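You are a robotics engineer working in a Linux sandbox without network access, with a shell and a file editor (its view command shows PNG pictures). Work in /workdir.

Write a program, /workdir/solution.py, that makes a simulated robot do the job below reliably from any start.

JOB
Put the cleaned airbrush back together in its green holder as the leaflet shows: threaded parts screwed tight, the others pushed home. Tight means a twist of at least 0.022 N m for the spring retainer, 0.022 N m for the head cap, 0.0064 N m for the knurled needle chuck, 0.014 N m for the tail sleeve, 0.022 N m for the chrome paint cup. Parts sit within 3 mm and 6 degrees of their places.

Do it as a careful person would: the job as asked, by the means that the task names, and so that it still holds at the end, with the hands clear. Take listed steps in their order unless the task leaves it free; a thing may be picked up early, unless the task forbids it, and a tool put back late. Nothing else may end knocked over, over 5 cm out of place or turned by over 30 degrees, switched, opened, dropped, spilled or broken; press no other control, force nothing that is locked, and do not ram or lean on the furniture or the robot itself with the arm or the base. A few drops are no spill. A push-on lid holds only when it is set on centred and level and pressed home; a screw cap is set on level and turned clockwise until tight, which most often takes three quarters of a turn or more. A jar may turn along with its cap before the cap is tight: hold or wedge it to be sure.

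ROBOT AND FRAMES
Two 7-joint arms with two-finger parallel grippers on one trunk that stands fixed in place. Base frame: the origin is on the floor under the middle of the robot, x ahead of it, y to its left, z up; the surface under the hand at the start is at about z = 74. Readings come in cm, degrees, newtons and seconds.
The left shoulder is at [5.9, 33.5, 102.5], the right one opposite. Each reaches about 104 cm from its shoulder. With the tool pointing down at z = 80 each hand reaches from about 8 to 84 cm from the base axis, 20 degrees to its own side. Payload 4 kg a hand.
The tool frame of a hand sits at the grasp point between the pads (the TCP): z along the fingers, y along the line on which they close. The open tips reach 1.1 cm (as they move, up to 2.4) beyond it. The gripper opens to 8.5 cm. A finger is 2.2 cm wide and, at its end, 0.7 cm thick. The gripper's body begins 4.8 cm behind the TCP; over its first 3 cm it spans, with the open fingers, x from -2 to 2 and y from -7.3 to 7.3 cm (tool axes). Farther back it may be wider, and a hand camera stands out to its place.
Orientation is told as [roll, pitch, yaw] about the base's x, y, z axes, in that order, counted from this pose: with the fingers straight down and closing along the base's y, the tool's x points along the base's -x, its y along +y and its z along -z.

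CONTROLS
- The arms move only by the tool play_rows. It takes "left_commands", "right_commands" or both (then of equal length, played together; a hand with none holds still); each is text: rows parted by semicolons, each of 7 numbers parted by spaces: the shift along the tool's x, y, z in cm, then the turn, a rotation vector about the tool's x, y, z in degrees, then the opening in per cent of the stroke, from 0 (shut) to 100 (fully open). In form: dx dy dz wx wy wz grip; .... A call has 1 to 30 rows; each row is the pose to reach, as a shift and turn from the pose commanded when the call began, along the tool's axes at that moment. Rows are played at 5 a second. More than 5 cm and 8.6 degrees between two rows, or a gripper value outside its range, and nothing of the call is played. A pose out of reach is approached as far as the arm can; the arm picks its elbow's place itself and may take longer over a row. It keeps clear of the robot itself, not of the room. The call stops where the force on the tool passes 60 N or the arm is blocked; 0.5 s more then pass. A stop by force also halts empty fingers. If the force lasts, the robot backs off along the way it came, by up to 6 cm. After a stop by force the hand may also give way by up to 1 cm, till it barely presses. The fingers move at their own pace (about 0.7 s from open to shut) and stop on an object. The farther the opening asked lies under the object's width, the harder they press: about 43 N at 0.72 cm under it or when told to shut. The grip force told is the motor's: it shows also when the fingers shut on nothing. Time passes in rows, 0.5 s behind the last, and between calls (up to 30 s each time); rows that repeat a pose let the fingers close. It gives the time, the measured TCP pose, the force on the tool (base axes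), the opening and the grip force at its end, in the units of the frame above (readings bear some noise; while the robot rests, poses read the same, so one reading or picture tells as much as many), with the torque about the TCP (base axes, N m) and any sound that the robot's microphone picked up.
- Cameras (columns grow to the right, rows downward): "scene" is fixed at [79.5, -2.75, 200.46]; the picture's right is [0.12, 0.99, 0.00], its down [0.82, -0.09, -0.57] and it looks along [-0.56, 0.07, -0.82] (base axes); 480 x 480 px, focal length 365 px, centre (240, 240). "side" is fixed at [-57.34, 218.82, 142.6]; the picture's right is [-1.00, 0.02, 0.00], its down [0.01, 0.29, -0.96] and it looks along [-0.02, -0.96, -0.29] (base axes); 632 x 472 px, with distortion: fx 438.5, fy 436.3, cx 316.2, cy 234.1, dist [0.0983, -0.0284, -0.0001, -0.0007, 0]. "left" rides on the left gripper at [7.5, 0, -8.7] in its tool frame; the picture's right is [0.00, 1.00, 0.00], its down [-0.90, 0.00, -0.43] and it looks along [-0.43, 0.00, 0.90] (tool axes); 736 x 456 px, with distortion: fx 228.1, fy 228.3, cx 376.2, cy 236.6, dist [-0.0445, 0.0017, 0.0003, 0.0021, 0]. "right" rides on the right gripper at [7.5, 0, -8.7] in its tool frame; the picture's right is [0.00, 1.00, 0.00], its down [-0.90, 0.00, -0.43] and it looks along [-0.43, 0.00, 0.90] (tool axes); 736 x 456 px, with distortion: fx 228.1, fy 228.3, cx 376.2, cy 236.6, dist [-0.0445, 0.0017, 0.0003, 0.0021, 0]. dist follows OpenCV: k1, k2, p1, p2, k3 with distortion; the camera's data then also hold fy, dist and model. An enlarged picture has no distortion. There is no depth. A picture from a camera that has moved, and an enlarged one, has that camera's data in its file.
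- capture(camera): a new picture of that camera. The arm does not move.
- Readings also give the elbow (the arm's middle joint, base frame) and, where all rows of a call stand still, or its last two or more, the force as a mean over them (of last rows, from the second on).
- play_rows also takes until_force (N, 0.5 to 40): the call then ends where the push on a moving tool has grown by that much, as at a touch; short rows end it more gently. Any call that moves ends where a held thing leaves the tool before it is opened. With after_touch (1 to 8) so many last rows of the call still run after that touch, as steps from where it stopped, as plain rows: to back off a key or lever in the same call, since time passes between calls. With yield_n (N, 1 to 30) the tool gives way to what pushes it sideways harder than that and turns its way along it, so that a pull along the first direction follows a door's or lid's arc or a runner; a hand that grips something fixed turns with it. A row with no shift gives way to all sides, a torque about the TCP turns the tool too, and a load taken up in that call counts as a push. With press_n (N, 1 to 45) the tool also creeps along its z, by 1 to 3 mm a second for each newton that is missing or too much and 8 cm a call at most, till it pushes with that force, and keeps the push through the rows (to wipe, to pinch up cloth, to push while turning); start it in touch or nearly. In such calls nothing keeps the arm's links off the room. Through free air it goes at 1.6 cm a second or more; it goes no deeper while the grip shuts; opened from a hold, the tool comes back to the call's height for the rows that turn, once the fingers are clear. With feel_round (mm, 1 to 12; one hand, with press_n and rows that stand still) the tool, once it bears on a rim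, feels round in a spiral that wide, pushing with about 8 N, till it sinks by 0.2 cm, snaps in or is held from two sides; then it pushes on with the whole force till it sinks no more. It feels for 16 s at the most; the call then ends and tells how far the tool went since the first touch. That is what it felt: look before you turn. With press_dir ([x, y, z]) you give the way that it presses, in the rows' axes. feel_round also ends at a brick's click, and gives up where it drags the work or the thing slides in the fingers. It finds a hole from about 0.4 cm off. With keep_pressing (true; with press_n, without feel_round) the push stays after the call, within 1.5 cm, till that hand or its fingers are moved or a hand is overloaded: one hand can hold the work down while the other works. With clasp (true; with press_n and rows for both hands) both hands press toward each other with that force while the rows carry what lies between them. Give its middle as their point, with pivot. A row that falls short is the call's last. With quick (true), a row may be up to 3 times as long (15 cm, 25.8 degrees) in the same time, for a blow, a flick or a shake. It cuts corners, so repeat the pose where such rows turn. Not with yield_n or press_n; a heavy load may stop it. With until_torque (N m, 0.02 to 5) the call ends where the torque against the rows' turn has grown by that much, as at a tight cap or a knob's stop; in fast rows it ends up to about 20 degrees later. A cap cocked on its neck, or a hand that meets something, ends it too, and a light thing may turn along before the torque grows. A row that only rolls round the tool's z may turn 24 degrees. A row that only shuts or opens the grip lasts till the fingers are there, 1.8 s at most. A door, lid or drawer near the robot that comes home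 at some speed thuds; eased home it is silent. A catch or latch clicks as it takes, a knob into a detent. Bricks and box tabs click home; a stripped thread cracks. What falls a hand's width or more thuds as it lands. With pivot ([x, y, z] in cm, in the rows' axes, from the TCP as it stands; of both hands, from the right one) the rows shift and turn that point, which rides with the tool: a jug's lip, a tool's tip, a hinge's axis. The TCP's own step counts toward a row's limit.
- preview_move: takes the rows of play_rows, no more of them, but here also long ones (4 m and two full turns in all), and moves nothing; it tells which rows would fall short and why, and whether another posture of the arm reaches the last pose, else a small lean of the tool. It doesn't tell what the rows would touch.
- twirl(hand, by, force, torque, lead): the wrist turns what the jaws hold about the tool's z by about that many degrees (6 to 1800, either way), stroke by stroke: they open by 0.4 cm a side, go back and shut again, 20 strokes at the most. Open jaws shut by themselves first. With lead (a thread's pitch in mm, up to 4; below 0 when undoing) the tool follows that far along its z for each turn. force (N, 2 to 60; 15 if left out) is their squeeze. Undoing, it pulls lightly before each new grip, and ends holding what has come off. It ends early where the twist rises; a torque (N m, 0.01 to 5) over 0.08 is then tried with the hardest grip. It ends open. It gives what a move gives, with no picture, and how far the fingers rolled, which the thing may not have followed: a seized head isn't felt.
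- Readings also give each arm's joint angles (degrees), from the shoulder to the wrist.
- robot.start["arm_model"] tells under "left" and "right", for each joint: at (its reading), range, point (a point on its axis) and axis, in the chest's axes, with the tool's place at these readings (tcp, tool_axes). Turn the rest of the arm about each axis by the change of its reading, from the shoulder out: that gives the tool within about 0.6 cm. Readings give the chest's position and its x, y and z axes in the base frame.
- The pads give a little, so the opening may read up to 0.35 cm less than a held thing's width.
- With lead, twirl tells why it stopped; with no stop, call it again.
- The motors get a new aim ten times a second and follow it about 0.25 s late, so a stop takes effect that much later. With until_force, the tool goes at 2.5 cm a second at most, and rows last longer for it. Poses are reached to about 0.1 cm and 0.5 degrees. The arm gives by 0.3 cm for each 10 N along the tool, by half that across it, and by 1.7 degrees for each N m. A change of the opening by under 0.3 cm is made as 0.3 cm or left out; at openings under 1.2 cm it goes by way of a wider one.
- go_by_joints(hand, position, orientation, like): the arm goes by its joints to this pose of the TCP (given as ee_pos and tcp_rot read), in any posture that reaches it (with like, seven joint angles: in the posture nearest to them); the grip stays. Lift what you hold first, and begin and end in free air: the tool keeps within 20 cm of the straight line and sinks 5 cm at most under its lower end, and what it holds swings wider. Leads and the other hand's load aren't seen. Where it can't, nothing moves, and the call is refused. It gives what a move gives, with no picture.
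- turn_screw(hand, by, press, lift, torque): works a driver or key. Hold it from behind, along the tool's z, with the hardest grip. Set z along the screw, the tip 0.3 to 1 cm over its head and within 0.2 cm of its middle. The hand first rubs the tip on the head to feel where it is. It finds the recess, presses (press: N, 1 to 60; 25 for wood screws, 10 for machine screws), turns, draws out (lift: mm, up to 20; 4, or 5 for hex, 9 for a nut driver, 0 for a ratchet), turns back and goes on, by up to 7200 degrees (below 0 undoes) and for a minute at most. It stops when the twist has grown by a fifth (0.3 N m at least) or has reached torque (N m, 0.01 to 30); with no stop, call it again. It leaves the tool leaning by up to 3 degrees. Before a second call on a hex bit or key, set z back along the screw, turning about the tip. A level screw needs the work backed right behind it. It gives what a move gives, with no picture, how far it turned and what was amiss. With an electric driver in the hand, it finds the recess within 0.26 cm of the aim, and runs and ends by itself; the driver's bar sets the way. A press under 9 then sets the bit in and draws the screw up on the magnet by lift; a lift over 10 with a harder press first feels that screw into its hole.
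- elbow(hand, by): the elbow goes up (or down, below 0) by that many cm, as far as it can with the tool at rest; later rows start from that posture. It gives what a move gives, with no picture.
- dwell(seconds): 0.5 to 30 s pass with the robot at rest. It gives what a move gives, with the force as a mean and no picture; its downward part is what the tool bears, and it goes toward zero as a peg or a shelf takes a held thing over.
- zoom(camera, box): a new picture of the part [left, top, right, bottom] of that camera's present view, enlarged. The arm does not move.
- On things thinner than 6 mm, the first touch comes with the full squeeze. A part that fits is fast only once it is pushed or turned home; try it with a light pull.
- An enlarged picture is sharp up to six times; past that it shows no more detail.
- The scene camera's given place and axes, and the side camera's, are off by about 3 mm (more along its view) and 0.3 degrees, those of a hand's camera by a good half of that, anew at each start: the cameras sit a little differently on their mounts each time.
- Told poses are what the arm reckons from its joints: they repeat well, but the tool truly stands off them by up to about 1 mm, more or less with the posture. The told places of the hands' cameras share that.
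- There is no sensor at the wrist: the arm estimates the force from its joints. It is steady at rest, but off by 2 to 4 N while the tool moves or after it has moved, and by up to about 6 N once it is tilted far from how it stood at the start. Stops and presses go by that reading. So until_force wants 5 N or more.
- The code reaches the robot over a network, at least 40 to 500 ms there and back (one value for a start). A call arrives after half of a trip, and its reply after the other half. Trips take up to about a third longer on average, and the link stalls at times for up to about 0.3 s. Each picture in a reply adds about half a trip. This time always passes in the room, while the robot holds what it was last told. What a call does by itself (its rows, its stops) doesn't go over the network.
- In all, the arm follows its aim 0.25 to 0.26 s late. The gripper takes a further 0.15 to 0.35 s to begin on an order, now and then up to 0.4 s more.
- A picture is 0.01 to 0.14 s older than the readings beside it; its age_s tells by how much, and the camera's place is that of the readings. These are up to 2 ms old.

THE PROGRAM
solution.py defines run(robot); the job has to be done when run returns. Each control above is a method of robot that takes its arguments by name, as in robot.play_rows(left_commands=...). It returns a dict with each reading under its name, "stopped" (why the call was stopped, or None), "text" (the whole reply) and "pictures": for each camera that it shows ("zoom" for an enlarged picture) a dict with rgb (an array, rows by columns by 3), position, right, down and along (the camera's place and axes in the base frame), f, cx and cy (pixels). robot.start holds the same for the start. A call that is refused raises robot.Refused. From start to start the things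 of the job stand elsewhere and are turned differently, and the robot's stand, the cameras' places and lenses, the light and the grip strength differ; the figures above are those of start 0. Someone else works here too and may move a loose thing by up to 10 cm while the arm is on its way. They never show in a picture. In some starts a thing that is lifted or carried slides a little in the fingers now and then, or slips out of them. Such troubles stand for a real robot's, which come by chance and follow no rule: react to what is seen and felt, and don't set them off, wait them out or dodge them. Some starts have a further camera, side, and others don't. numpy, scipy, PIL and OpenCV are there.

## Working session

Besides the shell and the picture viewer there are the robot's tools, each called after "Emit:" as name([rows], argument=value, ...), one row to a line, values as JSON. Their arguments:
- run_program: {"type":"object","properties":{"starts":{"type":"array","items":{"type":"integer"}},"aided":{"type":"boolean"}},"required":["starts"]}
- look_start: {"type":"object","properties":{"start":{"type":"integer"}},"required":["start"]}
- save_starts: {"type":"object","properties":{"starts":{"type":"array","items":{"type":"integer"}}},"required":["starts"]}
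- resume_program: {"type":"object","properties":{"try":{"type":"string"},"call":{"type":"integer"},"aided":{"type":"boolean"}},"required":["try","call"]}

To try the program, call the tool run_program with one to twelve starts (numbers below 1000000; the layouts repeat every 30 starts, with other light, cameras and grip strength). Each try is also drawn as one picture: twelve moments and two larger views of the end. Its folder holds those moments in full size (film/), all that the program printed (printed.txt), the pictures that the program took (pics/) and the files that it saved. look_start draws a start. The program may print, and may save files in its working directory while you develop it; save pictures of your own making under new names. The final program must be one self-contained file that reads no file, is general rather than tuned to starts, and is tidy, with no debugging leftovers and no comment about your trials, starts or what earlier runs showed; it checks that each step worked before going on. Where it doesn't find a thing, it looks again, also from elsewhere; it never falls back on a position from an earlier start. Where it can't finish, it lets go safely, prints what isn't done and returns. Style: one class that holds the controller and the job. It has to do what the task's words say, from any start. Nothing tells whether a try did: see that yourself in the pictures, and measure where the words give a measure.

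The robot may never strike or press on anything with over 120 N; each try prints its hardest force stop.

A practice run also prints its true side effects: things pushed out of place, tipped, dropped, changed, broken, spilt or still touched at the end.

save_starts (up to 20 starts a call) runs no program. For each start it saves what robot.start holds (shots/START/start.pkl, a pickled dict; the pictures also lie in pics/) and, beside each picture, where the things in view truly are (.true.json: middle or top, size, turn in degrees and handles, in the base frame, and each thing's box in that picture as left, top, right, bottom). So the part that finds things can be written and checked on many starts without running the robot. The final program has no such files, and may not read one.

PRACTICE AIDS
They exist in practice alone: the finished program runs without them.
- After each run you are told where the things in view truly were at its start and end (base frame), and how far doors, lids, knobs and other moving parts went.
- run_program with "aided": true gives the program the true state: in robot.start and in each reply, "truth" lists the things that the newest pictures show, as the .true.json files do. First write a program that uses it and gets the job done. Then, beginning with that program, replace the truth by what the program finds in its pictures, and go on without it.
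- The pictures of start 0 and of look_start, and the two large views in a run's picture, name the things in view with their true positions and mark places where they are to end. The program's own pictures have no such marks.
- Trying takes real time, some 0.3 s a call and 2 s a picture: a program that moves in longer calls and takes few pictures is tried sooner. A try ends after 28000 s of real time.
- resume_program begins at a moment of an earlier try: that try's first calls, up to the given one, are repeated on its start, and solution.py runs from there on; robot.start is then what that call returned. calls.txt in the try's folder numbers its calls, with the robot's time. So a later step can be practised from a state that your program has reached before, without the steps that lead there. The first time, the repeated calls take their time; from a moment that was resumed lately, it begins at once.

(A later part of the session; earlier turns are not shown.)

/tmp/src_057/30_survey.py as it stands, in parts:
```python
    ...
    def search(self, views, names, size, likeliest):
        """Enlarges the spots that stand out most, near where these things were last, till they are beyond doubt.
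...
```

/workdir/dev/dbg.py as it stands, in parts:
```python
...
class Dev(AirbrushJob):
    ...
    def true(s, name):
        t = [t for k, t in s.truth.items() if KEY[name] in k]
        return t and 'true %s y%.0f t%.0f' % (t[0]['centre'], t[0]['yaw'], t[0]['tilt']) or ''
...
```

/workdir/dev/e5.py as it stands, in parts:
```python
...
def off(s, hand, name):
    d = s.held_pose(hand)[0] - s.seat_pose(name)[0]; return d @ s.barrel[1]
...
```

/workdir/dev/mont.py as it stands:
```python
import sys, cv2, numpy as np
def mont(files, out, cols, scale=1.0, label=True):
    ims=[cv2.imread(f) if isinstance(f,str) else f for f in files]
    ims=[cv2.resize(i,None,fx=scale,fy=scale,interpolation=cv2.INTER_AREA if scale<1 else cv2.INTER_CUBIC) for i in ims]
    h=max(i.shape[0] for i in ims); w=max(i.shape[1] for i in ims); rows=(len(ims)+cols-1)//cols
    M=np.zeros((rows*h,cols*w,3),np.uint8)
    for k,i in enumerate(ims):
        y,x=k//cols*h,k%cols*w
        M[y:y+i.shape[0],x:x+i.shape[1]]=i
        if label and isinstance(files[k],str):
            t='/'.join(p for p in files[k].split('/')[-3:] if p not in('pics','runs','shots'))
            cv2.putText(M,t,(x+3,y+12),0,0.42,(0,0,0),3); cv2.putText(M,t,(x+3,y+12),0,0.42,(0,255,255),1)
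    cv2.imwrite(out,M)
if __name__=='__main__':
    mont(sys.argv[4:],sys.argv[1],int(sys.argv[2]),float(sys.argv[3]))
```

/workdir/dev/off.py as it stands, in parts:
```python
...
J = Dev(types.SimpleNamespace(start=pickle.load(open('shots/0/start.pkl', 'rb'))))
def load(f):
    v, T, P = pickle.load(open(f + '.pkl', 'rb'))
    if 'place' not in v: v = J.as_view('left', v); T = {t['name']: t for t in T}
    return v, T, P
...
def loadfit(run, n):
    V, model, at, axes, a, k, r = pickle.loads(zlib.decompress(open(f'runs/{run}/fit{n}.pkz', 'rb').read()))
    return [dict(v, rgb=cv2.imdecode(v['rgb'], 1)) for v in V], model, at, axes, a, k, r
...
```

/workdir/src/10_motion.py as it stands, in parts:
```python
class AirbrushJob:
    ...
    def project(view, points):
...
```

```bash
cd /workdir; cat dev/e3.py | cut -c1-240; for d in 055_start4 055_start18 056_start18 056_start0 056_start10 056_start7; do echo "== $d"; awk '/enter left nozzle/{f=1} /fit_part (cap|cup)/{f=0} f' runs/$d/log.txt | grep -vE "fit[0-9]+ |== state|locate|  sight|grasp|take|pick_up|squeeze|creep left|slide_in" | cut -c1-170 | head -22; done
```

```text
FRONT = ['nozzle', 'cap', 'cup', 'lid']; NEEDLE = ['nozzle', 'tube', 'needle', 'chuck']; TAIL = ['retainer', 'tail']
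ATTEMPTS = 2; LIMIT = 3100
PLANS = {43.33: (['nozzle', 'cup', 'lid'], 'step'), 46.8: (['nozzle', 'cup', 'lid'], 'feel'), 45.37: (['nozzle', 'cup', 'lid'], 'spin'), 52.03: (['nozzle', 'cup', 'lid'], 'yield'),
 45.32: (['nozzle', 'cap'], 'step'), 37.63: (['nozzle', 'cap'], 'feel'), 52.21: (NEEDLE, 'spin'),
 48.04: (NEEDLE, 'feel'), 47.8: (NEEDLE, 'step'), 53.15: (TAIL, ''), 44.22: (TAIL, ''), 44.6: (NEEDLE, 'step')}
def work_exp(s, hand, name, free):
    if name != 'nozzle' or getattr(s, 'mapped', 0): return work0(s, hand, name, free)
    s.mapped = 1; out = s.seat_pose(name)[1][:, 2]; side = np.cross(out, Z); count = [0]
    def tell(tag):
        d = s.held_pose(hand)[0] - s.seat_pose(name)[0]; f = s.force(hand) - free
        s.p('EXP', MODE, tag, 'at %.3f %.3f short %.2f F %.1f lat %.1f %.1f w %.2f' % (d @ side, d[2], d @ out, f @ out, f @ side, f[2], s.width(hand)), s.pose(OTHER[hand])[0], s.snapped, s.true('nozzle'))
        P = s.seat_pose(name, 0.6)[0]; s.shot(OTHER[hand], P, 6, 'w%d' % count[0]); s.shot(hand, P, 6, 'o%d' % count[0]); count[0] += 1
    tell('before'); a, ax = s.aim[hand]; now = s.held_short(hand, name)
    if MODE == 'feel':
        s.move(hand, rest=3, press_n=12, feel_round=2); tell('felt')
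    elif MODE == 'spin':
        rolls = [8, 16, 24, 30, 24, 16, 8, 0, -8, -16, -24, -30, -24, -16, -8, 0] * 2
        s.play(hand, [(a - out * (now - 0.25) * (k + 1) / 32, ax @ turn(Z, r)) for k, r in enumerate(rolls)]); s.move(hand, rest=3); tell('spun')
    elif MODE == 'yield':
        s.move(hand, rest=14, press_n=7, yield_n=2); s.move(hand, rest=3); tell('yielded')
    for limit in (3, 6, 10, 14, 18, 22):
        if s.snapped: break
        if (s.force(hand) - free) @ out < limit: s.creep(hand, name, -0.1 - 0.02 * limit, limit, free); tell(limit)
    s.short[name] = s.held_short(hand, name)
work0 = Dev.work_in; Dev.work_in = work_exp
def run(robot):
    global MODE, ATTEMPTS
    j = Dev(robot); j.restore()
    plan, MODE = PLANS[round(robot.start['left_ee_pos'][0], 2)]
    try:
        ATTEMPTS = 4; j.attempt(j.get_ready); j.attempt(j.set_up)
        for name in plan:
            ATTEMPTS = 1 if name == 'nozzle' else 3
            try: j.attempt(j.set_up, lambda: j.fit_part(name)); j.done.append(name)
            except Trouble:
                if name not in j.short: j.loose[name] = j.on_board(10, 70), UPRIGHT
        j.recover(False)
    except BaseException as e:
        j.p(repr(e) if isinstance(e, SystemError) else traceback.format_exc())
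    print('done', j.done); j.checkpoint('end')
== 055_start4
  #287 enter left nozzle
        #295 -> push 1.8 short 0.81 [31.22  9.47 82.1 ] dF [ 0.3  1.8 -0.5] w 0.67
  #295 push_home left nozzle 18
      #295 -> push 1.8 short 0.81 [31.22  9.47 82.1 ] dF [ 0.3  1.8 -0.5] w 0.67
  #297 measure_short left nozzle
    #297 sight left nozzle
    #304 TROUBLE the nozzle isn't on the barrel ['measure_short']
    #304  l [31.53, 12.69, 82.08] F [-1.4 -2.1 -1.5] w 1.81 0 [-90.0, 59.9, -4.5] [-27.  78.  -7. 123. 117. -74.  45.]
    #304  r [30.78, 2.88, 84.12] F [-1.6  0.4  1. ] w 1.29 44 [-0.1, 0.0, -94.5] [  82.   36.   41.  106.  149.  -49. -121.]
#304 recover
#309 set_up
  #309 find nozzle
    #316 recognise right
      #318 -> nozzle s0.11 [27.46 -3.17 74.35] t31.0 h286.0 true [33.7, 11.8, 75.2] y-152 t90
    #318 recognise right
      #320 -> nozzle s0.00 [33.88 -2.39 75.8 ] t13.2 h280.0 true [33.7, 11.8, 75.2] y-152 t90
    #320 recognise right
      #322 -> nozzle s0.29 [33.35 -3.93 76.8 ] t66.9 h202.1 true [33.7, 11.8, 75.2] y-152 t90
    #322 recognise left
      #324 -> nozzle s0.67 [35.95 12.55 75.8 ] t9.2 h201.2 true [33.7, 11.8, 75.2] y-152 t90
  #324 move_holder
#324 fit_part nozzle
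== 055_start18
== 056_start18
  #227 enter left nozzle
    #234 EXP spin before at 0.020 -0.017 short 0.89 F 0.0 lat 0.0 0.0 w 0.72 [45.13 10.14 83.84] False true [45.5, 17.2, 82.0] y-4 t90
    #239 EXP spin spun at 0.023 -0.018 short 0.46 F 7.5 lat -0.7 -0.6 w 0.68 [45.13 10.03 83.84] False true [45.5, 15.1, 82.0] y-10 t95
      #243 -> push 10.1 short 0.44 [45.64 16.92 82.05] dF [-0.4 10.1  0.1] w 0.68
    #243 EXP spin 10 at 0.014 -0.017 short 0.44 F 10.1 lat -1.1 0.1 w 0.68 [45.12 10.01 83.84] False true [45.5, 15.0, 82.0] y-10 t95
      #246 -> push 15.1 short 0.43 [45.64 16.91 82.04] dF [-1.2 15.2  1.4] w 0.68
    #246 EXP spin 14 at 0.025 -0.028 short 0.43 F 15.1 lat -2.2 1.4 w 0.68 [45.12  9.97 83.81] False true [45.5, 15.0, 82.0] y-10 t95
      #252 -> push 18.3 short 0.25 [45.63 16.73 82.04] dF [-1.  18.4  1.8] w 0.68
    #252 EXP spin 18 at 0.032 -0.028 short 0.25 F 18.3 lat -2.2 1.8 w 0.68 [45.11  9.81 83.82] False true [45.5, 14.8, 82.0] y-11 t95
      #257 -> push 22.4 short 0.04 [45.64 16.52 82.07] dF [-1.4 22.6  2.3] w 0.72
    #257 EXP spin 22 at 0.061 0.001 short 0.04 F 22.4 lat -2.9 2.3 w 0.72 [45.15  9.65 83.81] False true [45.5, 14.7, 82.0] y-13 t97
  #259 push_home left nozzle 18
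      #259 -> push 22.4 short 0.04 [45.64 16.52 82.07] dF [-1.4 22.6  2.3] w 0.72
      #260 -> push 14.8 short -0.28 [45.68 16.19 81.93] dF [-0.8 14.9 -2.6] w 0.72
      #262 -> push 16.0 short -0.32 [45.68 16.15 81.92] dF [ 0.1 16.  -0.7] w 0.72
      #265 -> push 18.5 short -0.41 [45.73 16.06 81.91] dF [-0.9 18.6 -0.4] w 0.72
  #269 measure_short left nozzle
    #269 sight left nozzle
    #276 TROUBLE the nozzle isn't on the barrel ['measure_short']
    #276  l [45.73, 19.22, 82.08] F [-1.7 -3.5  0.6] w 1.8 0 [-89.9, 59.9, -3.5] [-37.  79. -22.  96. 130. -77.  12.]
    #276  r [45.22, 9.72, 83.84] F [-1.  -8.1  1.6] w 1.3 39 [0.0, -0.2, -93.9] [  69.   53.   45.   74.  142.  -67. -116.]
#276 recover
== 056_start0
  #225 enter left nozzle
    #232 EXP step before at 0.059 -0.009 short 0.88 F 0.0 lat 0.0 0.0 w 0.71 [30.33  3.06 83.99] False true [30.8, 10.1, 82.1] y-3 t90
      #237 -> push 5.1 short 0.66 [30.71 10.02 82.07] dF [ 1.3  5.  -0.4] w 0.71
    #237 EXP step 3 at 0.023 -0.017 short 0.66 F 5.1 lat 1.0 -0.4 w 0.71 [30.33  2.97 83.97] False true [30.6, 8.1, 82.0] y-6 t90
      #241 -> push 7.8 short 0.64 [30.71 10.   82.07] dF [1.1 7.8 0.1] w 0.71
    #241 EXP step 6 at 0.024 -0.019 short 0.64 F 7.8 lat 0.6 0.1 w 0.71 [30.32  2.95 83.97] False true [30.6, 8.1, 82.0] y-6 t90
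      #244 -> push 10.1 short 0.60 [30.7   9.96 82.09] dF [ 0.9 10.   0.6] w 0.71
    #244 EXP step 10 at 0.017 0.001 short 0.60 F 10.1 lat 0.3 0.6 w 0.71 [30.32  2.91 83.98] False true [30.6, 8.1, 82.1] y-6 t90
      #248 -> push 15.9 short 0.50 [30.67  9.87 82.15] dF [ 0.  16.   3.8] w 0.71
    #248 EXP step 14 at 0.002 0.054 short 0.50 F 15.9 lat -1.0 3.8 w 0.71 [30.3   2.84 84.  ] False true [30.6, 8.0, 82.1] y-5 t90
      #252 -> push 18.5 short 0.42 [30.71  9.78 82.14] dF [-1.6 18.6  3.6] w 0.71
    #252 EXP step 18 at 0.043 0.049 short 0.42 F 18.5 lat -2.7 3.6 w 0.71 [30.29  2.82 84.  ] False true [30.6, 7.9, 82.1] y-8 t92
      #261 -> push 19.7 short -0.50 [30.68  8.86 81.95] dF [-0.1 19.8  0.1] w 0.69
    #261 EXP step 22 at 0.076 -0.157 short -0.50 F 19.7 lat -1.3 0.1 w 0.69 [30.33  2.56 84.03] False true [30.6, 7.3, 81.8] y-36 t130
  #263 push_home left nozzle 18
      #263 -> push 19.7 short -0.50 [30.68  8.86 81.95] dF [-0.1 19.8  0.1] w 0.69
      #264 -> push 17.0 short -0.58 [30.67  8.78 81.9 ] dF [ 0.8 17.   0.1] w 0.69
      #265 -> push 16.1 short -0.62 [30.66  8.74 81.89] dF [-0.5 16.2 -0.9] w 0.69
      #266 -> push 16.8 short -0.67 [30.73  8.69 81.88] dF [ 1.1 16.8 -1. ] w 0.69
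  #270 measure_short left nozzle
    #270 sight left nozzle
    #277 TROUBLE the nozzle isn't on the barrel ['measure_short']
== 056_start10
  #217 enter left nozzle
    #219 EXP yield before at 0.041 -0.010 short 0.86 F 0.0 lat 0.0 0.0 w 0.70 [30.21  7.97 83.89] False true [30.5, 13.1, 82.0] y-3 t90
    #223 EXP yield yielded at 0.017 0.044 short 0.48 F 10.7 lat 0.6 0.7 w 0.70 [30.16  7.73 83.9 ] False true [30.4, 12.8, 82.1] y-12 t93
      #226 -> push 14.4 short 0.46 [30.55 14.72 82.07] dF [ 0.3 14.4  2.7] w 0.7
    #226 EXP yield 14 at 0.028 0.042 short 0.46 F 14.4 lat -0.5 2.7 w 0.70 [30.17  7.71 83.9 ] False true [30.5, 12.8, 82.1] y-12 t93
      #230 -> push 18.3 short 0.36 [30.51 14.62 82.07] dF [ 0.1 18.3  3.3] w 0.7
    #230 EXP yield 18 at -0.002 0.043 short 0.36 F 18.3 lat -0.9 3.3 w 0.70 [30.16  7.62 83.9 ] False true [30.4, 12.7, 82.1] y-11 t94
      #239 -> push 19.7 short -0.53 [30.51 13.73 81.85] dF [-0.7 19.7 -0.7] w 0.67
    #239 EXP yield 22 at 0.041 -0.198 short -0.53 F 19.7 lat -1.7 -0.7 w 0.67 [30.18  7.36 83.88] False true [30.4, 12.2, 81.7] y-33 t119
  #241 push_home left nozzle 18
      #241 -> push 19.7 short -0.53 [30.51 13.73 81.85] dF [-0.7 19.7 -0.7] w 0.67
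      #242 -> push 13.0 short -0.69 [30.54 13.57 81.9 ] dF [ 0.9 13.   0.8] w 0.67
      #243 -> push 13.3 short -0.69 [30.58 13.57 81.91] dF [-0.2 13.4 -0.2] w 0.67
      #244 -> push 12.7 short -0.71 [30.56 13.55 81.9 ] dF [ 0.9 12.6 -1.4] w 0.67
  #248 measure_short left nozzle
    #248 sight left nozzle
    #255 TROUBLE the nozzle isn't on the barrel ['measure_short']
    #255  l [30.53, 16.55, 82.05] F [-1.  -3.8  1.6] w 1.81 0 [-90.5, 59.9, -3.8] [-41.  80. -14. 122. 128. -66.  38.]
    #255  r [30.33, 7.65, 83.84] F [ 0.6 -6.7  1.3] w 1.29 48 [-0.2, -0.6, -93.3] [  85.   41.   41.   98.  148.  -54. -124.]
#255 recover
#260 set_up
  #260 move_holder
== 056_start7
  #205 enter left nozzle
    #207 EXP feel before at 0.050 -0.038 short 0.85 F 0.0 lat 0.0 0.0 w 0.71 [30.72 -1.86 83.87] False true [31.2, 5.2, 82.1] y-4 t90
    #210 >> the left tool went since the first touch: [0.03, -0.1, 0.01]
    #210 EXP feel felt at 0.046 -0.011 short 0.56 F 8.7 lat -2.2 0.9 w 0.71 [30.73 -2.   83.89] False true [30.9, 2.9, 82.0] y-12 t96
      #213 -> push 11.6 short 0.55 [31.03  4.86 82.05] dF [-3.2 11.8 -0.5] w 0.71
    #213 EXP feel 10 at 0.061 0.006 short 0.55 F 11.6 lat -4.0 -0.5 w 0.71 [30.74 -2.01 83.9 ] False true [30.9, 2.9, 82.0] y-13 t95
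      #217 -> push 16.1 short 0.49 [31.05  4.8  82.06] dF [-3.7 16.4  0.2] w 0.71
    #217 EXP feel 14 at 0.085 0.016 short 0.49 F 16.1 lat -4.8 0.2 w 0.71 [30.76 -2.05 83.9 ] False true [30.9, 2.9, 82.0] y-13 t96
      #220 -> push 18.3 short 0.44 [31.07  4.75 82.07] dF [-3.9 18.6  0.7] w 0.71
    #220 EXP feel 18 at 0.109 0.029 short 0.44 F 18.3 lat -5.1 0.7 w 0.71 [30.77 -2.1  83.91] False true [30.9, 2.8, 82.1] y-13 t96
      #225 -> push 22.2 short 0.24 [31.09  4.54 82.03] dF [-1.9 22.4  1.6] w 0.71
    #225 EXP feel 22 at 0.153 -0.011 short 0.24 F 22.2 lat -3.4 1.6 w 0.71 [30.78 -2.21 83.91] False true [30.9, 2.7, 82.0] y-18 t101
  #227 push_home left nozzle 18
      #227 -> push 22.2 short 0.24 [31.09  4.54 82.03] dF [-1.9 22.4  1.6] w 0.71
      #228 -> push 14.6 short 0.04 [31.13  4.34 81.97] dF [-3.5 14.9 -1.2] w 0.71
      #230 -> push 17.0 short -0.05 [31.12  4.25 81.98] dF [-3.5 17.3 -1.1] w 0.71
      #233 -> push 19.3 short -0.15 [31.13  4.15 81.98] dF [-1.2 19.4 -1.1] w 0.71
  #237 measure_short left nozzle
    #237 sight left nozzle
    #244 TROUBLE the nozzle isn't on the barrel ['measure_short']
    #244  l [31.2, 6.82, 82.14] F [3.1 6.3 1.4] w 1.8 0 [-90.1, 60.2, -3.9] [-23.  81. -15. 126. 107. -67.  50.]
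    #244  r [30.74, -2.13, 83.86] F [-0.2 -4.1  1. ] w 1.27 44 [0.1, -0.6, -94.0] [  80.   33.   41.  114.  150.  -45. -116.]
```

```bash
cd /workdir; awk '/#621 push_home/{f=1} f' runs/058_start9/log.txt | grep -vE "fit[0-9]+ |== state" | cut -c1-200 | head -24; find . -iname "*leaf*" | head; ls v | head -30; grep -n "fit.*sight_mouth" runs/058_start17/log.txt | head -4;  grep -n "fit.*sight_mouth" runs/058_start14/log.txt | head -4; cat dev/sm.py; cat dev/off.py | head -60
```

```text
  #621 push_home left nozzle 18
    #621 creep left nozzle -0.28 9
      #625 -> push 10.6 short 0.51 [40.52 14.65 82.56] dF [-1.  10.7  2.3] w 0.69
    #626 creep left nozzle -0.33999999999999997 12
      #628 -> push 13.8 short 0.45 [40.55 14.53 82.5 ] dF [ 0.1 13.9  2.8] w 0.69
    #629 creep left nozzle -0.4 15
      #631 -> push 15.8 short 0.36 [40.54 14.36 82.49] dF [-0.8 15.9  3.2] w 0.69
    #632 creep left nozzle -0.45999999999999996 18
      #634 -> push 18.0 short 0.16 [40.55 14.05 82.46] dF [-0.7 18.1  0. ] w 0.69
  #638 measure_short left nozzle
    #639 -> short 0.51 [40.53 12.61 82.12] t90.0 h86.3 true [40.5, 12.6, 82.1] y-3 t93 barrel [40.18  7.16 82.12] true [40.2, 7.6, 80.6] y-97 t91
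  #639 grip_again left nozzle
    #646 squeeze left nozzle 0.5
      #647 -> l [40.67, 15.03, 82.17] F [ 5.9  0.7 -0.4] w 0.44 35 [174.2, 90.0, -99.5] [-26.  76.  -9. 108. 118. -81.  -1.]
  #647 push_home left nozzle 24
    #647 creep left nozzle -0.28 9
      #651 -> push 10.6 short 0.43 [40.73 14.86 82.16] dF [-1.4 10.7  1.1] w 0.44
    #652 creep left nozzle -0.33999999999999997 12
      #654 -> push 13.2 short 0.31 [40.71 14.72 82.18] dF [-2.7 13.4  2.9] w 0.44
    #655 creep left nozzle -0.4 15
      #658 -> push 16.8 short 0.20 [40.7  14.57 82.13] dF [-2.1 17.   1.8] w 0.44
    #659 creep left nozzle -0.45999999999999996 18
      #662 -> push 19.6 short 0.05 [40.7  14.33 82.13] dF [-1.8 19.8  2.7] w 0.44
    #663 >> heard: snap
a.png
b.png
c.png
m1.png
m2.png
122:  #173 fit48 sight_mouth s0.67 by [-0.    0.   -0.01] [0. 0. 0.] 0.1s
123:  #173 fit49 sight_mouth s0.69 by [ 0.02  0.01 -0.01] [0. 0. 0.] 0.0s
124:  #174 fit50 sight_mouth s0.78 by [-0.07 -0.1   0.03] [0. 0. 0.] 0.1s
125:  #174 fit51 sight_mouth s0.49 by [-0.06 -0.1   0.03] [0. 0. 0.] 0.0s
132:  #191 fit50 sight_mouth s0.67 by [ 0.02  0.01 -0.02] [0. 0. 0.] 0.1s
133:  #191 fit51 sight_mouth s0.68 by [ 0.04  0.01 -0.01] [0. 0. 0.] 0.0s
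134:  #192 fit52 sight_mouth s0.62 by [ 0.13 -0.01 -0.  ] [0. 0. 0.] 0.1s
135:  #192 fit53 sight_mouth s0.40 by [ 0.15 -0.04  0.01] [0. 0. 0.] 0.0s
exec(open('/workdir/dev/off.py').read())
ims = []
for x in sys.argv[1:]:
    run, n = x.split(':')
    V, model, at, axes, a, k, r = loadfit(run + '/../' + run + '/../' + run if 0 else run, n) if 0 else (lambda t: ([dict(v, rgb=cv2.imdecode(v['rgb'], 1)) for v in t[0]], *t[1:]))(pickle.loads(zlib.decompress(open(f'runs/{run}/fit{n}.pkz', 'rb').read())))
    for im in show(V, model, *r[:2]): cv2.putText(im, f'{run[4:]} {n} s{r[2]:.2f}', (4, 14), 0, .5, (0, 255, 255)); ims.append(im)
mont(ims, 'v/a.png', min(4, len(ims)))
import glob, os, sys
os.chdir('/workdir'); sys.path.insert(0, 'dev')
exec(''.join(open(f).read() for f in sorted(glob.glob('src/[0-8]*.py')) + ['dev/consts.py', 'dev/dbg.py']))
from mont import mont
J = Dev(types.SimpleNamespace(start=pickle.load(open('shots/0/start.pkl', 'rb'))))
def load(f):
    v, T, P = pickle.load(open(f + '.pkl', 'rb'))
    if 'place' not in v: v = J.as_view('left', v); T = {t['name']: t for t in T}
    return v, T, P
def ray(v, px): return unit(v['axes'] @ np.r_[(np.array(px, float) - v['centre']) / v['focal'], 1])
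def circles(v, base, axis, prof, scale=2, box=None, col=(0, 0, 255)):
    im = cv2.resize(v['rgb'][:, :, ::-1], None, fx=scale, fy=scale, interpolation=cv2.INTER_CUBIC); A = frame(axis, [0.3, 0.5, 0.81])
    t = np.radians(np.arange(0, 360, 10))
    for h, r in prof:
        for p in J.project(v, np.array(base) + A[:, 2] * h + r * (np.outer(np.cos(t), A[:, 0]) + np.outer(np.sin(t), A[:, 1]))):
            cv2.circle(im, tuple(int(round((x + .5) * scale - .5)) for x in p), 1, col, -1)
    return im if box is None else im[box[1] * scale:box[3] * scale, box[0] * scale:box[2] * scale]
def rect(v, base, axis, h0, h1, r=1.0, ppc=200, grid=0.5):
    """picture laid on the plane through the axis that faces the camera; axis runs to the right"""
    axis = unit(axis); base = np.array(base, float); side = unit(np.cross(axis, v['place'] - base))
    hs = np.arange(h0, h1, 1 / ppc); rs = np.arange(-r, r, 1 / ppc)
    P = base + hs[None, :, None] * axis + rs[:, None, None] * side
    im = cv2.remap(v['rgb'][:, :, ::-1], J.project(v, P).astype(np.float32), None, cv2.INTER_CUBIC)
    for h in np.arange(np.ceil(h0 / .1) * .1, h1, .1):
        big = abs(h / grid - round(h / grid)) < 1e-3; x = int((h - h0) * ppc)
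        cv2.line(im, (x, 0), (x, 14 if big else 6), (0, 255, 255)); cv2.line(im, (x, len(rs)), (x, len(rs) - (14 if big else 6)), (0, 255, 255))
        if big:
            cv2.putText(im, '%.1f' % h, (x - 10, 26), 0, .4, (0, 255, 255))
            for q in np.arange(-np.floor(r / .1) * .1, r, .1): cv2.circle(im, (x, int((q + r) * ppc)), 2 if abs(q / .5 - round(q / .5)) < 1e-3 else 1, (0, 0, 255), -1)
    return im
def overlay(v, model, scale=2, around=None, size=(360, 360), pixels=5):
    im = cv2.resize(v['rgb'][:, :, ::-1], None, fx=scale, fy=scale, interpolation=cv2.INTER_CUBIC)
    pts, ang = J.drawing(v, model + v.get('hiding', []), pixels); sp = (J.project(v, pts) + .5) * scale - .5
    for p in sp: cv2.circle(im, tuple(int(round(x)) for x in p), 1, (0, 0, 255), -1)
    c = (sp.min(0) + sp.max(0)) / 2 if around is None else (J.project(v, around) + .5) * scale
    return cv2.getRectSubPix(im, size, tuple(map(float, c))) if size else im
def tru(T, name): return [t for n, t in T.items() if name in n][0]
def loadfit(run, n):
    V, model, at, axes, a, k, r = pickle.loads(zlib.decompress(open(f'runs/{run}/fit{n}.pkz', 'rb').read()))
    return [dict(v, rgb=cv2.imdecode(v['rgb'], 1)) for v in V], model, at, axes, a, k, r
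def show(V, model, at, axes, size=380):
    out = []
    for v in V:
        pts, _ = J.drawing(v, placed(model, at, axes), 6); sp = J.project(v, pts if len(pts) else at[None]); span = max(np.ptp(sp, axis=0).max() * 1.3, 130); sc = size / span; c = (sp.min(0) + sp.max(0)) / 2
        M = np.array([[sc, 0, size / 2 - c[0] * sc], [0, sc, size / 2 - c[1] * sc]]); im = cv2.warpAffine(v['rgb'][:, :, ::-1], M, (size, size), flags=cv2.INTER_CUBIC if sc > 1 else cv2.INTER_AREA)
        for p in J.project(v, J.drawing(v, placed(model, at, axes), 7 / sc)[0]): cv2.circle(im, tuple(int(round(x)) for x in M @ [*p, 1]), 1, (0, 0, 255), -1)
        out.append(im)
    return out
```

```bash
cd /workdir; cat > /tmp/k1.py <<'E'
exec(open('/workdir/dev/off.py').read())
ims=[]
for run,n in (('058_start17',48),('058_start17',50),('058_start14',50),('058_start14',52)):
    V,model,at,axes,a,k,r=loadfit(run,n); v=V[0]
    c=J.project(v,at+ (0.6*axes[:,1])); span=260 if n in (48,) or (run.endswith('14') and n==50) else 200
    sc=620/span; M=np.array([[sc,0,310-c[0]*sc],[0,sc,310-c[1]*sc]])
    im=cv2.warpAffine(v['rgb'][:,:,::-1],M,(620,620),flags=cv2.INTER_CUBIC)
    im=(255*(im/255.)**0.7).astype(np.uint8)
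    ims.append(im)
mont(ims,'v/a.png',2)
E
python3 /tmp/k1.py
```

```text
(no output)
```

View /workdir/v/a.png

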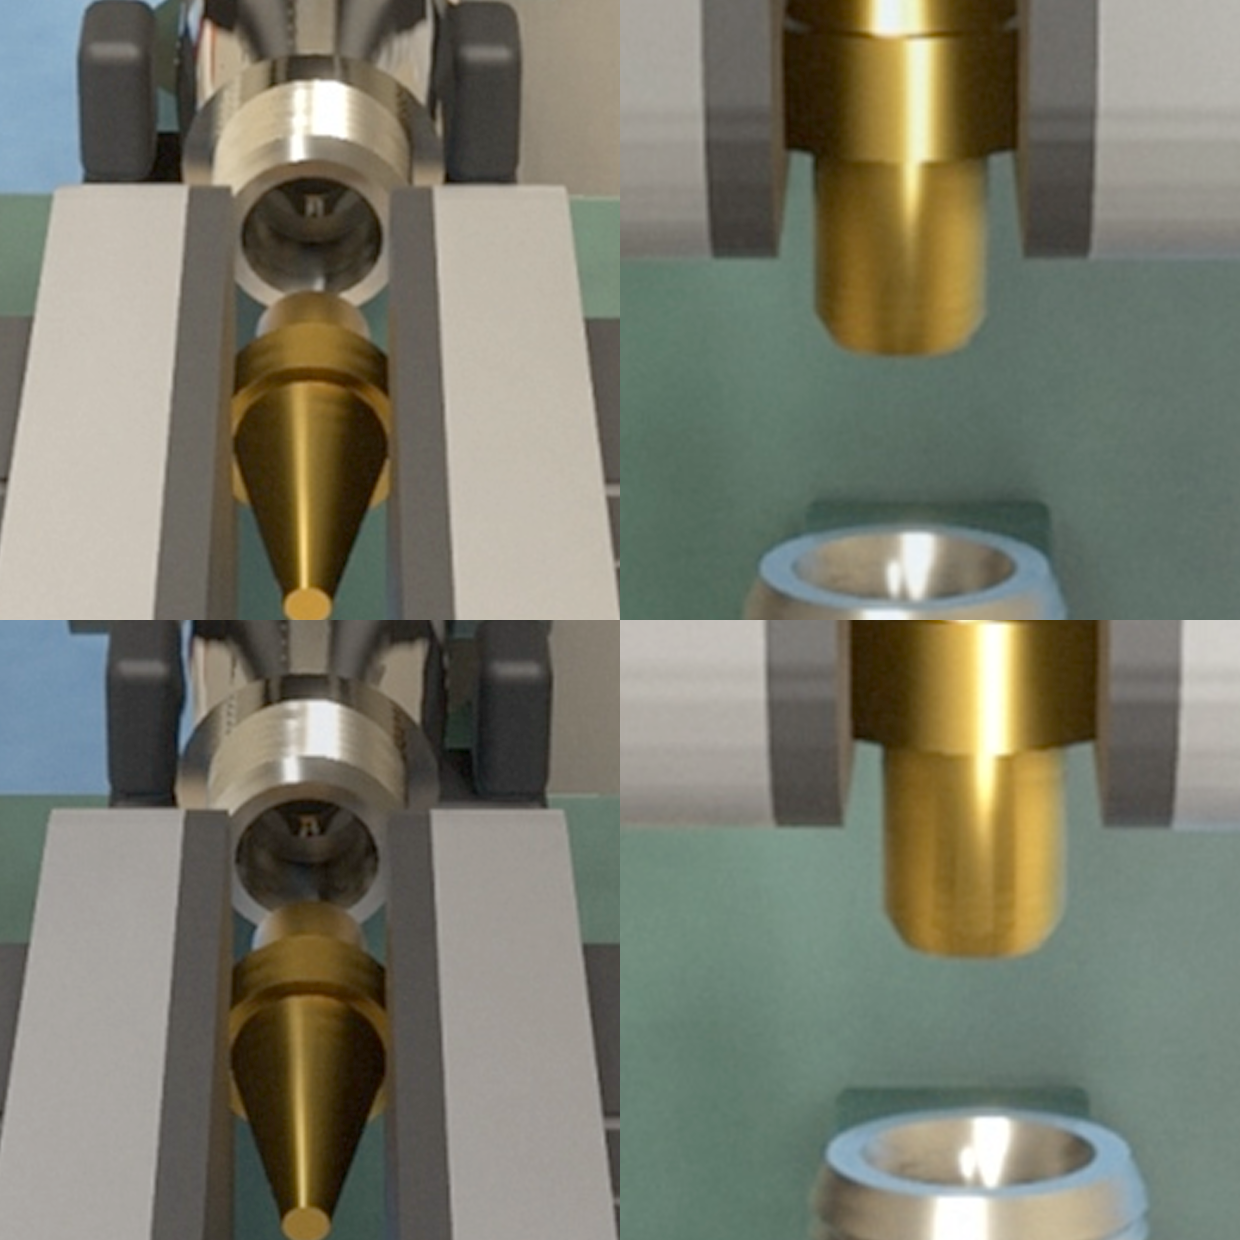

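```bash
cd /workdir; cat > dev/tab.py <<'E'
import re,sys,glob,collections
T=collections.defaultdict(list)
for r in sys.argv[1:]:
  for f in sorted(glob.glob(f'runs/{r}_start*/log.txt')):
    L=open(f).read().split('\n'); cur=None
    for i,l in enumerate(L):
        m=re.match(r'#\d+ fit_part (\w+)',l)
        if m: cur=dict(n=m[1],run=f.split('/')[1].replace('_start','/'),psi=None,sl=0,snap=0,tr=0,ho=0); T[m[1]].append(cur)
        if not cur: continue
        m=re.search(r'squeeze \w+ (\w+)',l)
        if m and m[1]==cur['n'] and cur['psi'] is None:
            for k in L[i+1:i+4]:
                q=re.search(r'-> [lr] \[.*w (\S+) \d+ \[([^]]*)\]',k)
                if q: cur['psi']=round(float(q[2].split(',')[2])); cur['w']=q[1]; break
        cur['sl']+='slide_in' in l; cur['snap']+='heard' in l and ('snap' in l or 'click' in l); cur['tr']+='TROUBLE' in l; cur['ho']+='hand_over' in l and '==' not in l
for n,V in T.items():
    print(n,' | '.join('%s %s%s sl%d sn%d%s'%(v['run'],v['psi'],'H' if v['ho'] else '',v['sl'],v['snap'],' T' if v['tr'] else '') for v in sorted([v for v in V if v['psi'] is not None and v['sl']],key=lambda v:v['psi'])))
E
python3 dev/tab.py 055 056 057 058; python3 - <<'E'
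import json,glob
for s in range(20):
    seen={}
    for f in glob.glob(f'shots/{s}/pics/*.true.json'):
        d=json.load(open(f))
        for t in d if isinstance(d,list) else d.get('things',[]): seen[t['name']]=t
    print(s,{k.split()[-1]:v['yaw'] for k,v in seen.items() if any(x in k for x in ('nozzle','tube','trigger','board','long needle','barrel'))})
E
```

```text
nozzle 055/0 -60 sl1 sn0 T | 055/10 -60 sl1 sn0 T | 055/18 -60 sl1 sn0 T | 055/10 -31H sl1 sn0 T | 055/1 -15 sl1 sn0 T | 055/13 -15 sl1 sn0 T | 057/0 -15 sl1 sn1 | 057/3 -5H sl16 sn0 T | 057/11 0 sl1 sn1 | 057/14 0 sl8 sn0 T | 057/15 0 sl16 sn0 T | 057/19 0 sl1 sn1 | 057/6 0 sl1 sn0 T | 057/8 0 sl1 sn1 | 057/2 30 sl16 sn0 T | 057/17 45 sl16 sn0 T | 057/9 45 sl13 sn0 T | 057/15 150 sl16 sn0 T | 057/3 150 sl16 sn0 T
cap 056/7 -135 sl1 sn0 T | 057/0 -120 sl1 sn0 | 057/11 -120 sl1 sn0 | 057/19 -120 sl1 sn0 | 058/6 -120 sl1 sn0 | 057/14 -60 sl1 sn0 | 055/10 -45 sl1 sn0 | 057/6 -45 sl1 sn0 T | 057/9 -45 sl1 sn0 T | 055/3 -30 sl1 sn1 T | 055/0 15 sl1 sn0 | 055/18 15 sl1 sn0 | 055/4 15 sl1 sn0 | 057/15 15 sl1 sn0 | 057/3 15 sl1 sn0 | 057/6 26H sl1 sn0 | 055/7 30 sl7 sn0 T | 057/17 45 sl1 sn0 | 057/9 45H sl1 sn0 | 057/8 75 sl1 sn0 | 058/9 75 sl1 sn0
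cup 056/0 -174H sl1 sn0 | 057/8 -164H sl1 sn0 | 056/3 -161H sl1 sn0 | 055/7 -104H sl1 sn0 | 057/19 -76H sl1 sn0 | 056/10 -52H sl1 sn0 | 056/4 -40H sl1 sn0 | 055/18 11H sl1 sn0 | 057/11 53H sl1 sn0 | 057/6 72H sl1 sn0
lid 057/11 -45 sl1 sn1 | 056/10 -30H sl1 sn1 | 055/4 -29H sl1 sn0 T | 056/3 -2H sl1 sn1 | 055/0 0H sl1 sn0 T | 055/18 0 sl1 sn1 T | 056/0 0 sl1 sn1 | 057/19 0 sl1 sn1 | 057/6 0 sl1 sn0 | 057/8 0 sl1 sn1
tube 056/18 -135 sl1 sn1 | 056/1 -120 sl1 sn0 T | 057/0 -36H sl1 sn1 | 057/8 -17H sl1 sn1 | 055/16 0 sl1 sn1 | 057/15 0H sl1 sn1 | 057/2 0H sl1 sn1 | 057/4 0H sl1 sn1 | 058/4 0 sl8 sn1 | 055/13 15 sl1 sn1 | 057/11 15 sl1 sn1 | 057/14 15 sl1 sn1 | 057/19 15 sl1 sn1 | 058/0 15 sl1 sn1 | 055/2 30 sl1 sn1 | 057/17 30 sl1 sn1 | 057/3 30 sl2 sn0 T | 057/6 30 sl1 sn1 | 057/9 30 sl1 sn1 | 058/15 30 sl1 sn1 | 058/8 30 sl1 sn1 | 058/3 45 sl1 sn1
needle 057/0 -150 sl1 sn0 T | 057/11 -150 sl2 sn1 | 057/15 -150 sl2 sn1 | 057/17 -150 sl2 sn1 | 057/19 -150 sl2 sn1 | 057/6 -150 sl2 sn1 | 057/8 -150 sl2 sn1 | 057/9 -150 sl9 sn0 T | 057/14 -135 sl2 sn1 | 057/3 -135 sl2 sn1 | 056/1 0 sl1 sn0 T | 056/13 0 sl1 sn0 T | 055/13 30 sl1 sn1 T | 055/2 30 sl1 sn0
trigger 055/16 -105 sl1 sn1 | 057/11 -15 sl1 sn1 | 057/9 -15 sl1 sn1 | 055/2 30 sl1 sn1 | 057/0 30 sl1 sn1 | 057/14 30 sl1 sn1 | 057/17 30 sl1 sn1 | 057/2 30 sl1 sn1 | 057/4 30 sl1 sn1 | 057/6 30 sl1 sn1 | 057/8 30 sl1 sn1 | 057/15 75 sl1 sn1 | 057/19 75 sl1 sn1 | 057/3 75 sl1 sn1
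spring 055/16 30 sl1 sn0 | 055/2 30 sl1 sn0 | 057/0 30 sl1 sn0 | 057/11 30 sl1 sn0 | 057/14 30 sl1 sn0 | 057/15 30 sl1 sn0 | 057/17 30 sl1 sn0 | 057/19 30 sl1 sn0 | 057/2 30 sl1 sn0 | 057/3 30 sl1 sn0 | 057/4 30 sl1 sn0 | 057/6 30 sl1 sn0 | 057/8 30 sl1 sn0 | 057/9 30 sl1 sn0 | 058/3 30 sl1 sn0 | 058/8 30 sl1 sn0
retainer 057/2 -90H sl1 sn0 | 055/16 45 sl6 sn0 T | 055/2 45 sl1 sn0 | 056/16 45 sl1 sn0 T | 057/0 45 sl16 sn0 T | 057/11 45 sl1 sn0 | 057/14 45 sl16 sn0 T | 057/15 45 sl1 sn0 | 057/17 45 sl16 sn0 | 057/19 45 sl1 sn0 | 057/2 45 sl16 sn0 T | 057/3 45 sl1 sn0 | 057/4 45 sl1 sn0 | 057/6 45 sl1 sn0 | 057/8 45 sl1 sn0 | 057/9 45 sl1 sn0 | 058/3 45 sl2 sn0 | 058/8 45 sl1 sn0
chuck 056/13 -15 sl1 sn0 T | 056/18 -15 sl1 sn0 | 057/11 -15 sl1 sn1 | 057/14 -15 sl1 sn0 | 057/15 -15 sl4 sn0 | 057/17 -15 sl1 sn0 | 057/19 -15 sl1 sn1 | 057/3 -15 sl1 sn0 | 057/6 -15 sl1 sn0 | 057/8 -15 sl1 sn0 T | 057/0 30 sl1 sn0 T
tail 056/16 0 sl1 sn0 T | 057/0 0 sl1 sn0 T | 057/11 0 sl1 sn0 | 057/15 0 sl1 sn0 | 057/19 0 sl1 sn0 | 057/6 0 sl1 sn0 | 057/8 0 sl1 sn0 T
0 {'barrel': 0.0, 'button': -90.0, 'tube': -90.0, 'nozzle': -90.0, 'needle': -90.0}
1 {'barrel': -1.0, 'button': -91.0, 'tube': -91.0, 'nozzle': -91.0, 'needle': -91.0, 'board': -91.0}
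2 {'barrel': 0.0, 'button': -90.0, 'tube': -90.0, 'nozzle': -90.0, 'needle': -90.0, 'board': -90.0}
3 {'barrel': 0.0, 'button': -90.0, 'tube': -90.0, 'needle': -90.0, 'board': -90.0}
4 {'barrel': 0.0, 'button': -90.0, 'tube': -90.0, 'nozzle': -90.0, 'needle': -90.0, 'board': -90.0}
5 {'barrel': 0.0, 'button': -90.0, 'tube': -90.0, 'needle': -90.0, 'board': -90.0}
6 {'barrel': 0.0, 'button': -90.0, 'tube': -90.0, 'nozzle': -90.0, 'needle': -90.0, 'board': -90.0}
7 {'barrel': 0.0, 'button': -90.0, 'tube': -90.0, 'nozzle': -90.0, 'needle': -90.0, 'board': -90.0}
8 {'barrel': 0.0, 'button': -90.0, 'tube': -90.0, 'nozzle': -90.0, 'needle': -90.0}
9 {'barrel': 0.0, 'button': -90.0, 'tube': -90.0, 'nozzle': -90.0, 'needle': -90.0, 'board': -90.0}
10 {'barrel': 0.0, 'button': -90.0, 'tube': -90.0, 'nozzle': -90.0, 'needle': -90.0, 'board': -90.0}
11 {'barrel': -1.0, 'button': -91.0, 'tube': -91.0, 'needle': -91.0, 'board': -91.0}
12 {'barrel': 0.0, 'button': -90.0, 'tube': -90.0, 'nozzle': -90.0, 'needle': -90.0, 'board': -90.0}
13 {'barrel': 1.0, 'button': -89.0, 'tube': -89.0, 'nozzle': -89.0, 'needle': -89.0, 'board': -89.0}
14 {'barrel': 2.0, 'button': -88.0, 'tube': -88.0, 'nozzle': -88.0, 'needle': -88.0, 'board': -88.0}
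15 {'barrel': 0.0, 'button': -90.0, 'tube': -90.0, 'needle': -90.0, 'board': -90.0}
16 {'barrel': -3.0, 'button': -93.0, 'tube': -93.0, 'nozzle': -93.0, 'needle': -93.0, 'board': -93.0}
17 {'barrel': 0.0, 'button': -90.0, 'tube': -90.0, 'nozzle': -90.0, 'needle': -90.0, 'board': -90.0}
18 {'barrel': 0.0, 'button': -90.0, 'tube': -90.0, 'nozzle': -90.0, 'needle': -90.0, 'board': -90.0}
19 {'barrel': 1.0, 'button': -89.0, 'tube': -89.0, 'nozzle': -89.0, 'needle': -89.0, 'board': -89.0}
```

```bash
cd /workdir; ls runs/057_start8 | grep -vE "^fit|^state" ; ls runs/057_start8/film | head -20; ls runs/057_start8/pics | wc -l; ls runs/057_start8/pics | tail -4; grep -E ">>" runs/058_start8/log.txt | cut -c1-200 | grep -v strokes | head -20; awk '/fit_part tube/{f=1} /fit_part spring/{f=0} f' runs/058_start8/log.txt | grep -vE "fit[0-9]+ " | cut -c1-190 | head -50
```

```text
calls.txt
film
film.png
log.txt
pics
printed.txt
solution.py
00_0s.png
01_83s.png
02_162s.png
03_263s.png
04_417s.png
05_643s.png
06_982s.png
07_1209s.png
08_1492s.png
09_1838s.png
10_2387s.png
11_2871s.png
398
981_zoom.json
981_zoom.png
998_zoom.json
998_zoom.png
      #227 >> heard: snap
      #277 >> the right tool went since the first touch: [0.05, 2.73, 0.03] | stopped in row 4 (right hand): it sank and bears again, or is held from two sides; the commanded pose is now the measured 
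      #317 >> the right tool went since the first touch: [0.05, 0.56, -0.05] | stopped in row 4 (right hand): it sank and bears again, or is held from two sides; the commanded pose is now the measured
      #372 >> right hand out of reach, approached as far as the arm can: row 1
    #479 >> heard: snap
#158 fit_part tube
  #158 take tube
    #158 pick_up tube
      #160 grasp right tube
        #168 locate tube
          #168 -> [ 39.46 -12.96  77.24] t0.0 h0.0 true [39.5, -13.0, 77.1] y-90 t0
        #172 locate tube
          #172 -> [ 39.45 -12.94  77.24] t0.0 h0.0 true [39.5, -13.0, 77.1] y-90 t0
        #175 squeeze right tube 0.46
          #176 -> r [39.47, -12.97, 80.65] F [-0.  -1.6 -0.7] w 0.48 33 [0.0, -0.1, 30.1] [ 64.  39.  48. 117. 137. -43.  42.]
  #178 == state steady_barrel real 509 cpu 49 sim 385 [17.5, 18.69, 140.4] [11.92, -14.69, 139.89]
  #178 steady_barrel left
    #186 locate holder
      #186 -> [30.14  7.58 78.58] t0.0 h86.3 true [30.1, 7.5, 78.5] y-94 t0
    #190 locate holder
      #190 -> [30.13  7.56 78.58] t0.0 h86.3 true [30.1, 7.5, 78.5] y-94 t0
    #191 squeeze left barrel 1.3
      #192 -> l [30.14, 8.06, 83.93] F [ 0.8 -0.9  0.9] w 1.28 36 [0.2, 0.0, 86.4] [ 85.  32.  55. 123. 141. -44. -91.]
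  #192 == state line_up real 555 cpu 54 sim 415 [8.81, 10.32, 137.8] [11.92, -14.69, 139.89]
  #192 line_up right tube
    #197 sight right tube
    #204 measure_held right
      #204 -> in hand [0.02 0.01 5.7 ] [ 0.  0. -1.] [29.72  0.45 82.11] t90.2 h266.4 true [29.7, 0.5, 82.1] y177 t90
  #204 == state enter real 640 cpu 59 sim 431 [8.81, 10.32, 137.8] [46.39, -44.6, 104.82]
  #204 enter right tube
    #211 slide_in right tube 0.3
      #211 creep right tube 0.3 5
        #218 -> push 0.8 short 0.30 [29.81  1.04 82.18] dF [ 0.2 -0.8 -1. ] w 0.48
  #218 == state push_home real 738 cpu 59 sim 458 [8.81, 10.32, 137.8] [47.31, -40.71, 104.6]
  #218 push_home right tube 18
    #218 creep right tube -0.28 9
      #223 -> push 10.9 short 0.07 [29.89  1.37 82.15] dF [ -1.3 -10.8  -0.9] w 0.48
    #224 creep right tube -0.33999999999999997 12
      #225 -> push 13.2 short 0.09 [29.9   1.39 82.11] dF [ -1.  -13.1  -0.1] w 0.48
    #226 creep right tube -0.4 15
      #227 >> heard: snap
      #228 -> push 16.3 short -0.03 [29.87  1.62 82.16] dF [ -2.7 -16.2   2. ] w 0.48
  #231 measure_short right tube
    #232 -> short -0.06 [30.02  4.98 82.21] t90.0 h266.4 true [30.0, 5.0, 82.1] y176 t90 barrel [30.18  7.51 82.21] true [30.2, 8.1, 80.6] y163 t90
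#233 set_up
  #233 == state move_holder real 846 cpu 59 sim 484 [8.8, 10.2, 137.69] [46.1, -45.39, 105.2]
  #233 move_holder
#233 == state fit_part real 846 cpu 59 sim 484 [8.8, 10.2, 137.69] [46.1, -45.39, 105.2]
```

```bash
cd /workdir; ls runs/058_start8/film runs/058_start0/film runs/058_start4/film; grep -E "fit_part (tube|spring|ret|noz)|== state" runs/058_start8/log.txt | cut -c1-130 | head -40; python3 -c "
from PIL import Image; print(Image.open('runs/058_start8/film/' + __import__('os').listdir('runs/058_start8/film')[0]).size)"
```

```text
runs/058_start0/film:
00_0s.png
01_61s.png
02_95s.png
03_139s.png
04_204s.png
05_286s.png
06_442s.png
07_606s.png
08_786s.png
09_919s.png
10_1073s.png
11_1228s.png

runs/058_start4/film:
00_0s.png
01_54s.png
02_94s.png
03_121s.png
04_172s.png
05_225s.png
06_313s.png
07_398s.png
08_549s.png
09_677s.png
10_878s.png
11_965s.png

runs/058_start8/film:
00_0s.png
01_53s.png
02_99s.png
03_129s.png
04_166s.png
05_245s.png
06_312s.png
07_437s.png
08_540s.png
09_669s.png
10_939s.png
11_1019s.png
  #18 == state find real 56 cpu 4 sim 80 [6.1, 19.29, 142.29] [6.0, -20.32, 142.62]
  #32 == state put_elsewhere real 149 cpu 22 sim 85 [10.6, 16.2, 140.78] [10.81, -14.9, 140.2]
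  #55 == state put_elsewhere real 206 cpu 25 sim 144 [32.89, 14.99, 129.4] [19.1, -20.1, 140.4]
  #79 == state seat_barrel real 265 cpu 30 sim 195 [17.7, 18.67, 140.31] [28.91, -20.9, 135.59]
    #79 == state move_holder real 265 cpu 30 sim 195 [17.7, 18.67, 140.31] [28.91, -20.9, 135.59]
  #133 == state move_holder real 413 cpu 43 sim 298 [11.39, 15.48, 140.41] [37.7, -36.01, 130.0]
  #158 == state move_holder real 480 cpu 48 sim 354 [12.0, 19.59, 141.91] [19.11, -20.3, 140.41]
#158 == state fit_part real 480 cpu 48 sim 354 [12.0, 19.59, 141.91] [19.11, -20.3, 140.41]
#158 fit_part tube
  #178 == state steady_barrel real 509 cpu 49 sim 385 [17.5, 18.69, 140.4] [11.92, -14.69, 139.89]
  #192 == state line_up real 555 cpu 54 sim 415 [8.81, 10.32, 137.8] [11.92, -14.69, 139.89]
  #204 == state enter real 640 cpu 59 sim 431 [8.81, 10.32, 137.8] [46.39, -44.6, 104.82]
  #218 == state push_home real 738 cpu 59 sim 458 [8.81, 10.32, 137.8] [47.31, -40.71, 104.6]
  #233 == state move_holder real 846 cpu 59 sim 484 [8.8, 10.2, 137.69] [46.1, -45.39, 105.2]
#233 == state fit_part real 846 cpu 59 sim 484 [8.8, 10.2, 137.69] [46.1, -45.39, 105.2]
#233 fit_part spring
  #255 == state steady_barrel real 966 cpu 60 sim 518 [8.93, 10.2, 137.81] [17.81, -11.7, 136.81]
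  #255 == state line_up real 966 cpu 60 sim 518 [8.93, 10.2, 137.81] [17.81, -11.7, 136.81]
  #267 == state enter real 1038 cpu 64 sim 534 [8.93, 10.2, 137.81] [47.2, -41.1, 105.71]
  #277 == state push_home real 1130 cpu 64 sim 560 [8.9, 10.3, 137.78] [47.81, -36.91, 105.11]
  #281 == state move_holder real 1144 cpu 64 sim 564 [8.9, 10.3, 137.78] [47.0, -41.81, 105.49]
#281 == state fit_part real 1144 cpu 64 sim 564 [8.9, 10.3, 137.78] [47.0, -41.81, 105.49]
#281 fit_part retainer
  #300 == state steady_barrel real 1252 cpu 66 sim 596 [8.9, 10.3, 137.78] [7.09, -20.51, 142.61]
  #300 == state line_up real 1252 cpu 66 sim 596 [8.9, 10.3, 137.78] [7.09, -20.51, 142.61]
  #311 == state enter real 1323 cpu 71 sim 612 [8.9, 10.3, 137.78] [47.2, -40.79, 105.49]
  #329 == state screw_tight real 1479 cpu 72 sim 653 [9.01, 10.29, 137.81] [47.79, -36.9, 104.9]
  #370 == state move_holder real 2032 cpu 72 sim 830 [8.91, 10.3, 137.78] [41.0, -56.3, 99.9]
#370 == state fit_part real 2032 cpu 72 sim 830 [8.91, 10.3, 137.78] [41.0, -56.3, 99.9]
#370 fit_part nozzle
  #396 == state steady_barrel real 2112 cpu 73 sim 881 [14.71, 17.1, 140.49] [19.09, -20.29, 140.4]
  #410 == state line_up real 2154 cpu 80 sim 914 [14.6, 17.21, 140.49] [9.01, -5.29, 134.0]
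  #421 == state enter real 2214 cpu 84 sim 929 [42.62, 51.48, 111.81] [9.01, -5.29, 134.0]
  #470 == state push_home real 2395 cpu 85 sim 990 [41.8, 52.49, 112.92] [8.99, -5.3, 133.98]
#484 == state end real 2489 cpu 85 sim 1019 [40.11, 55.4, 112.7] [9.01, -5.2, 133.9]
(640, 400)
```

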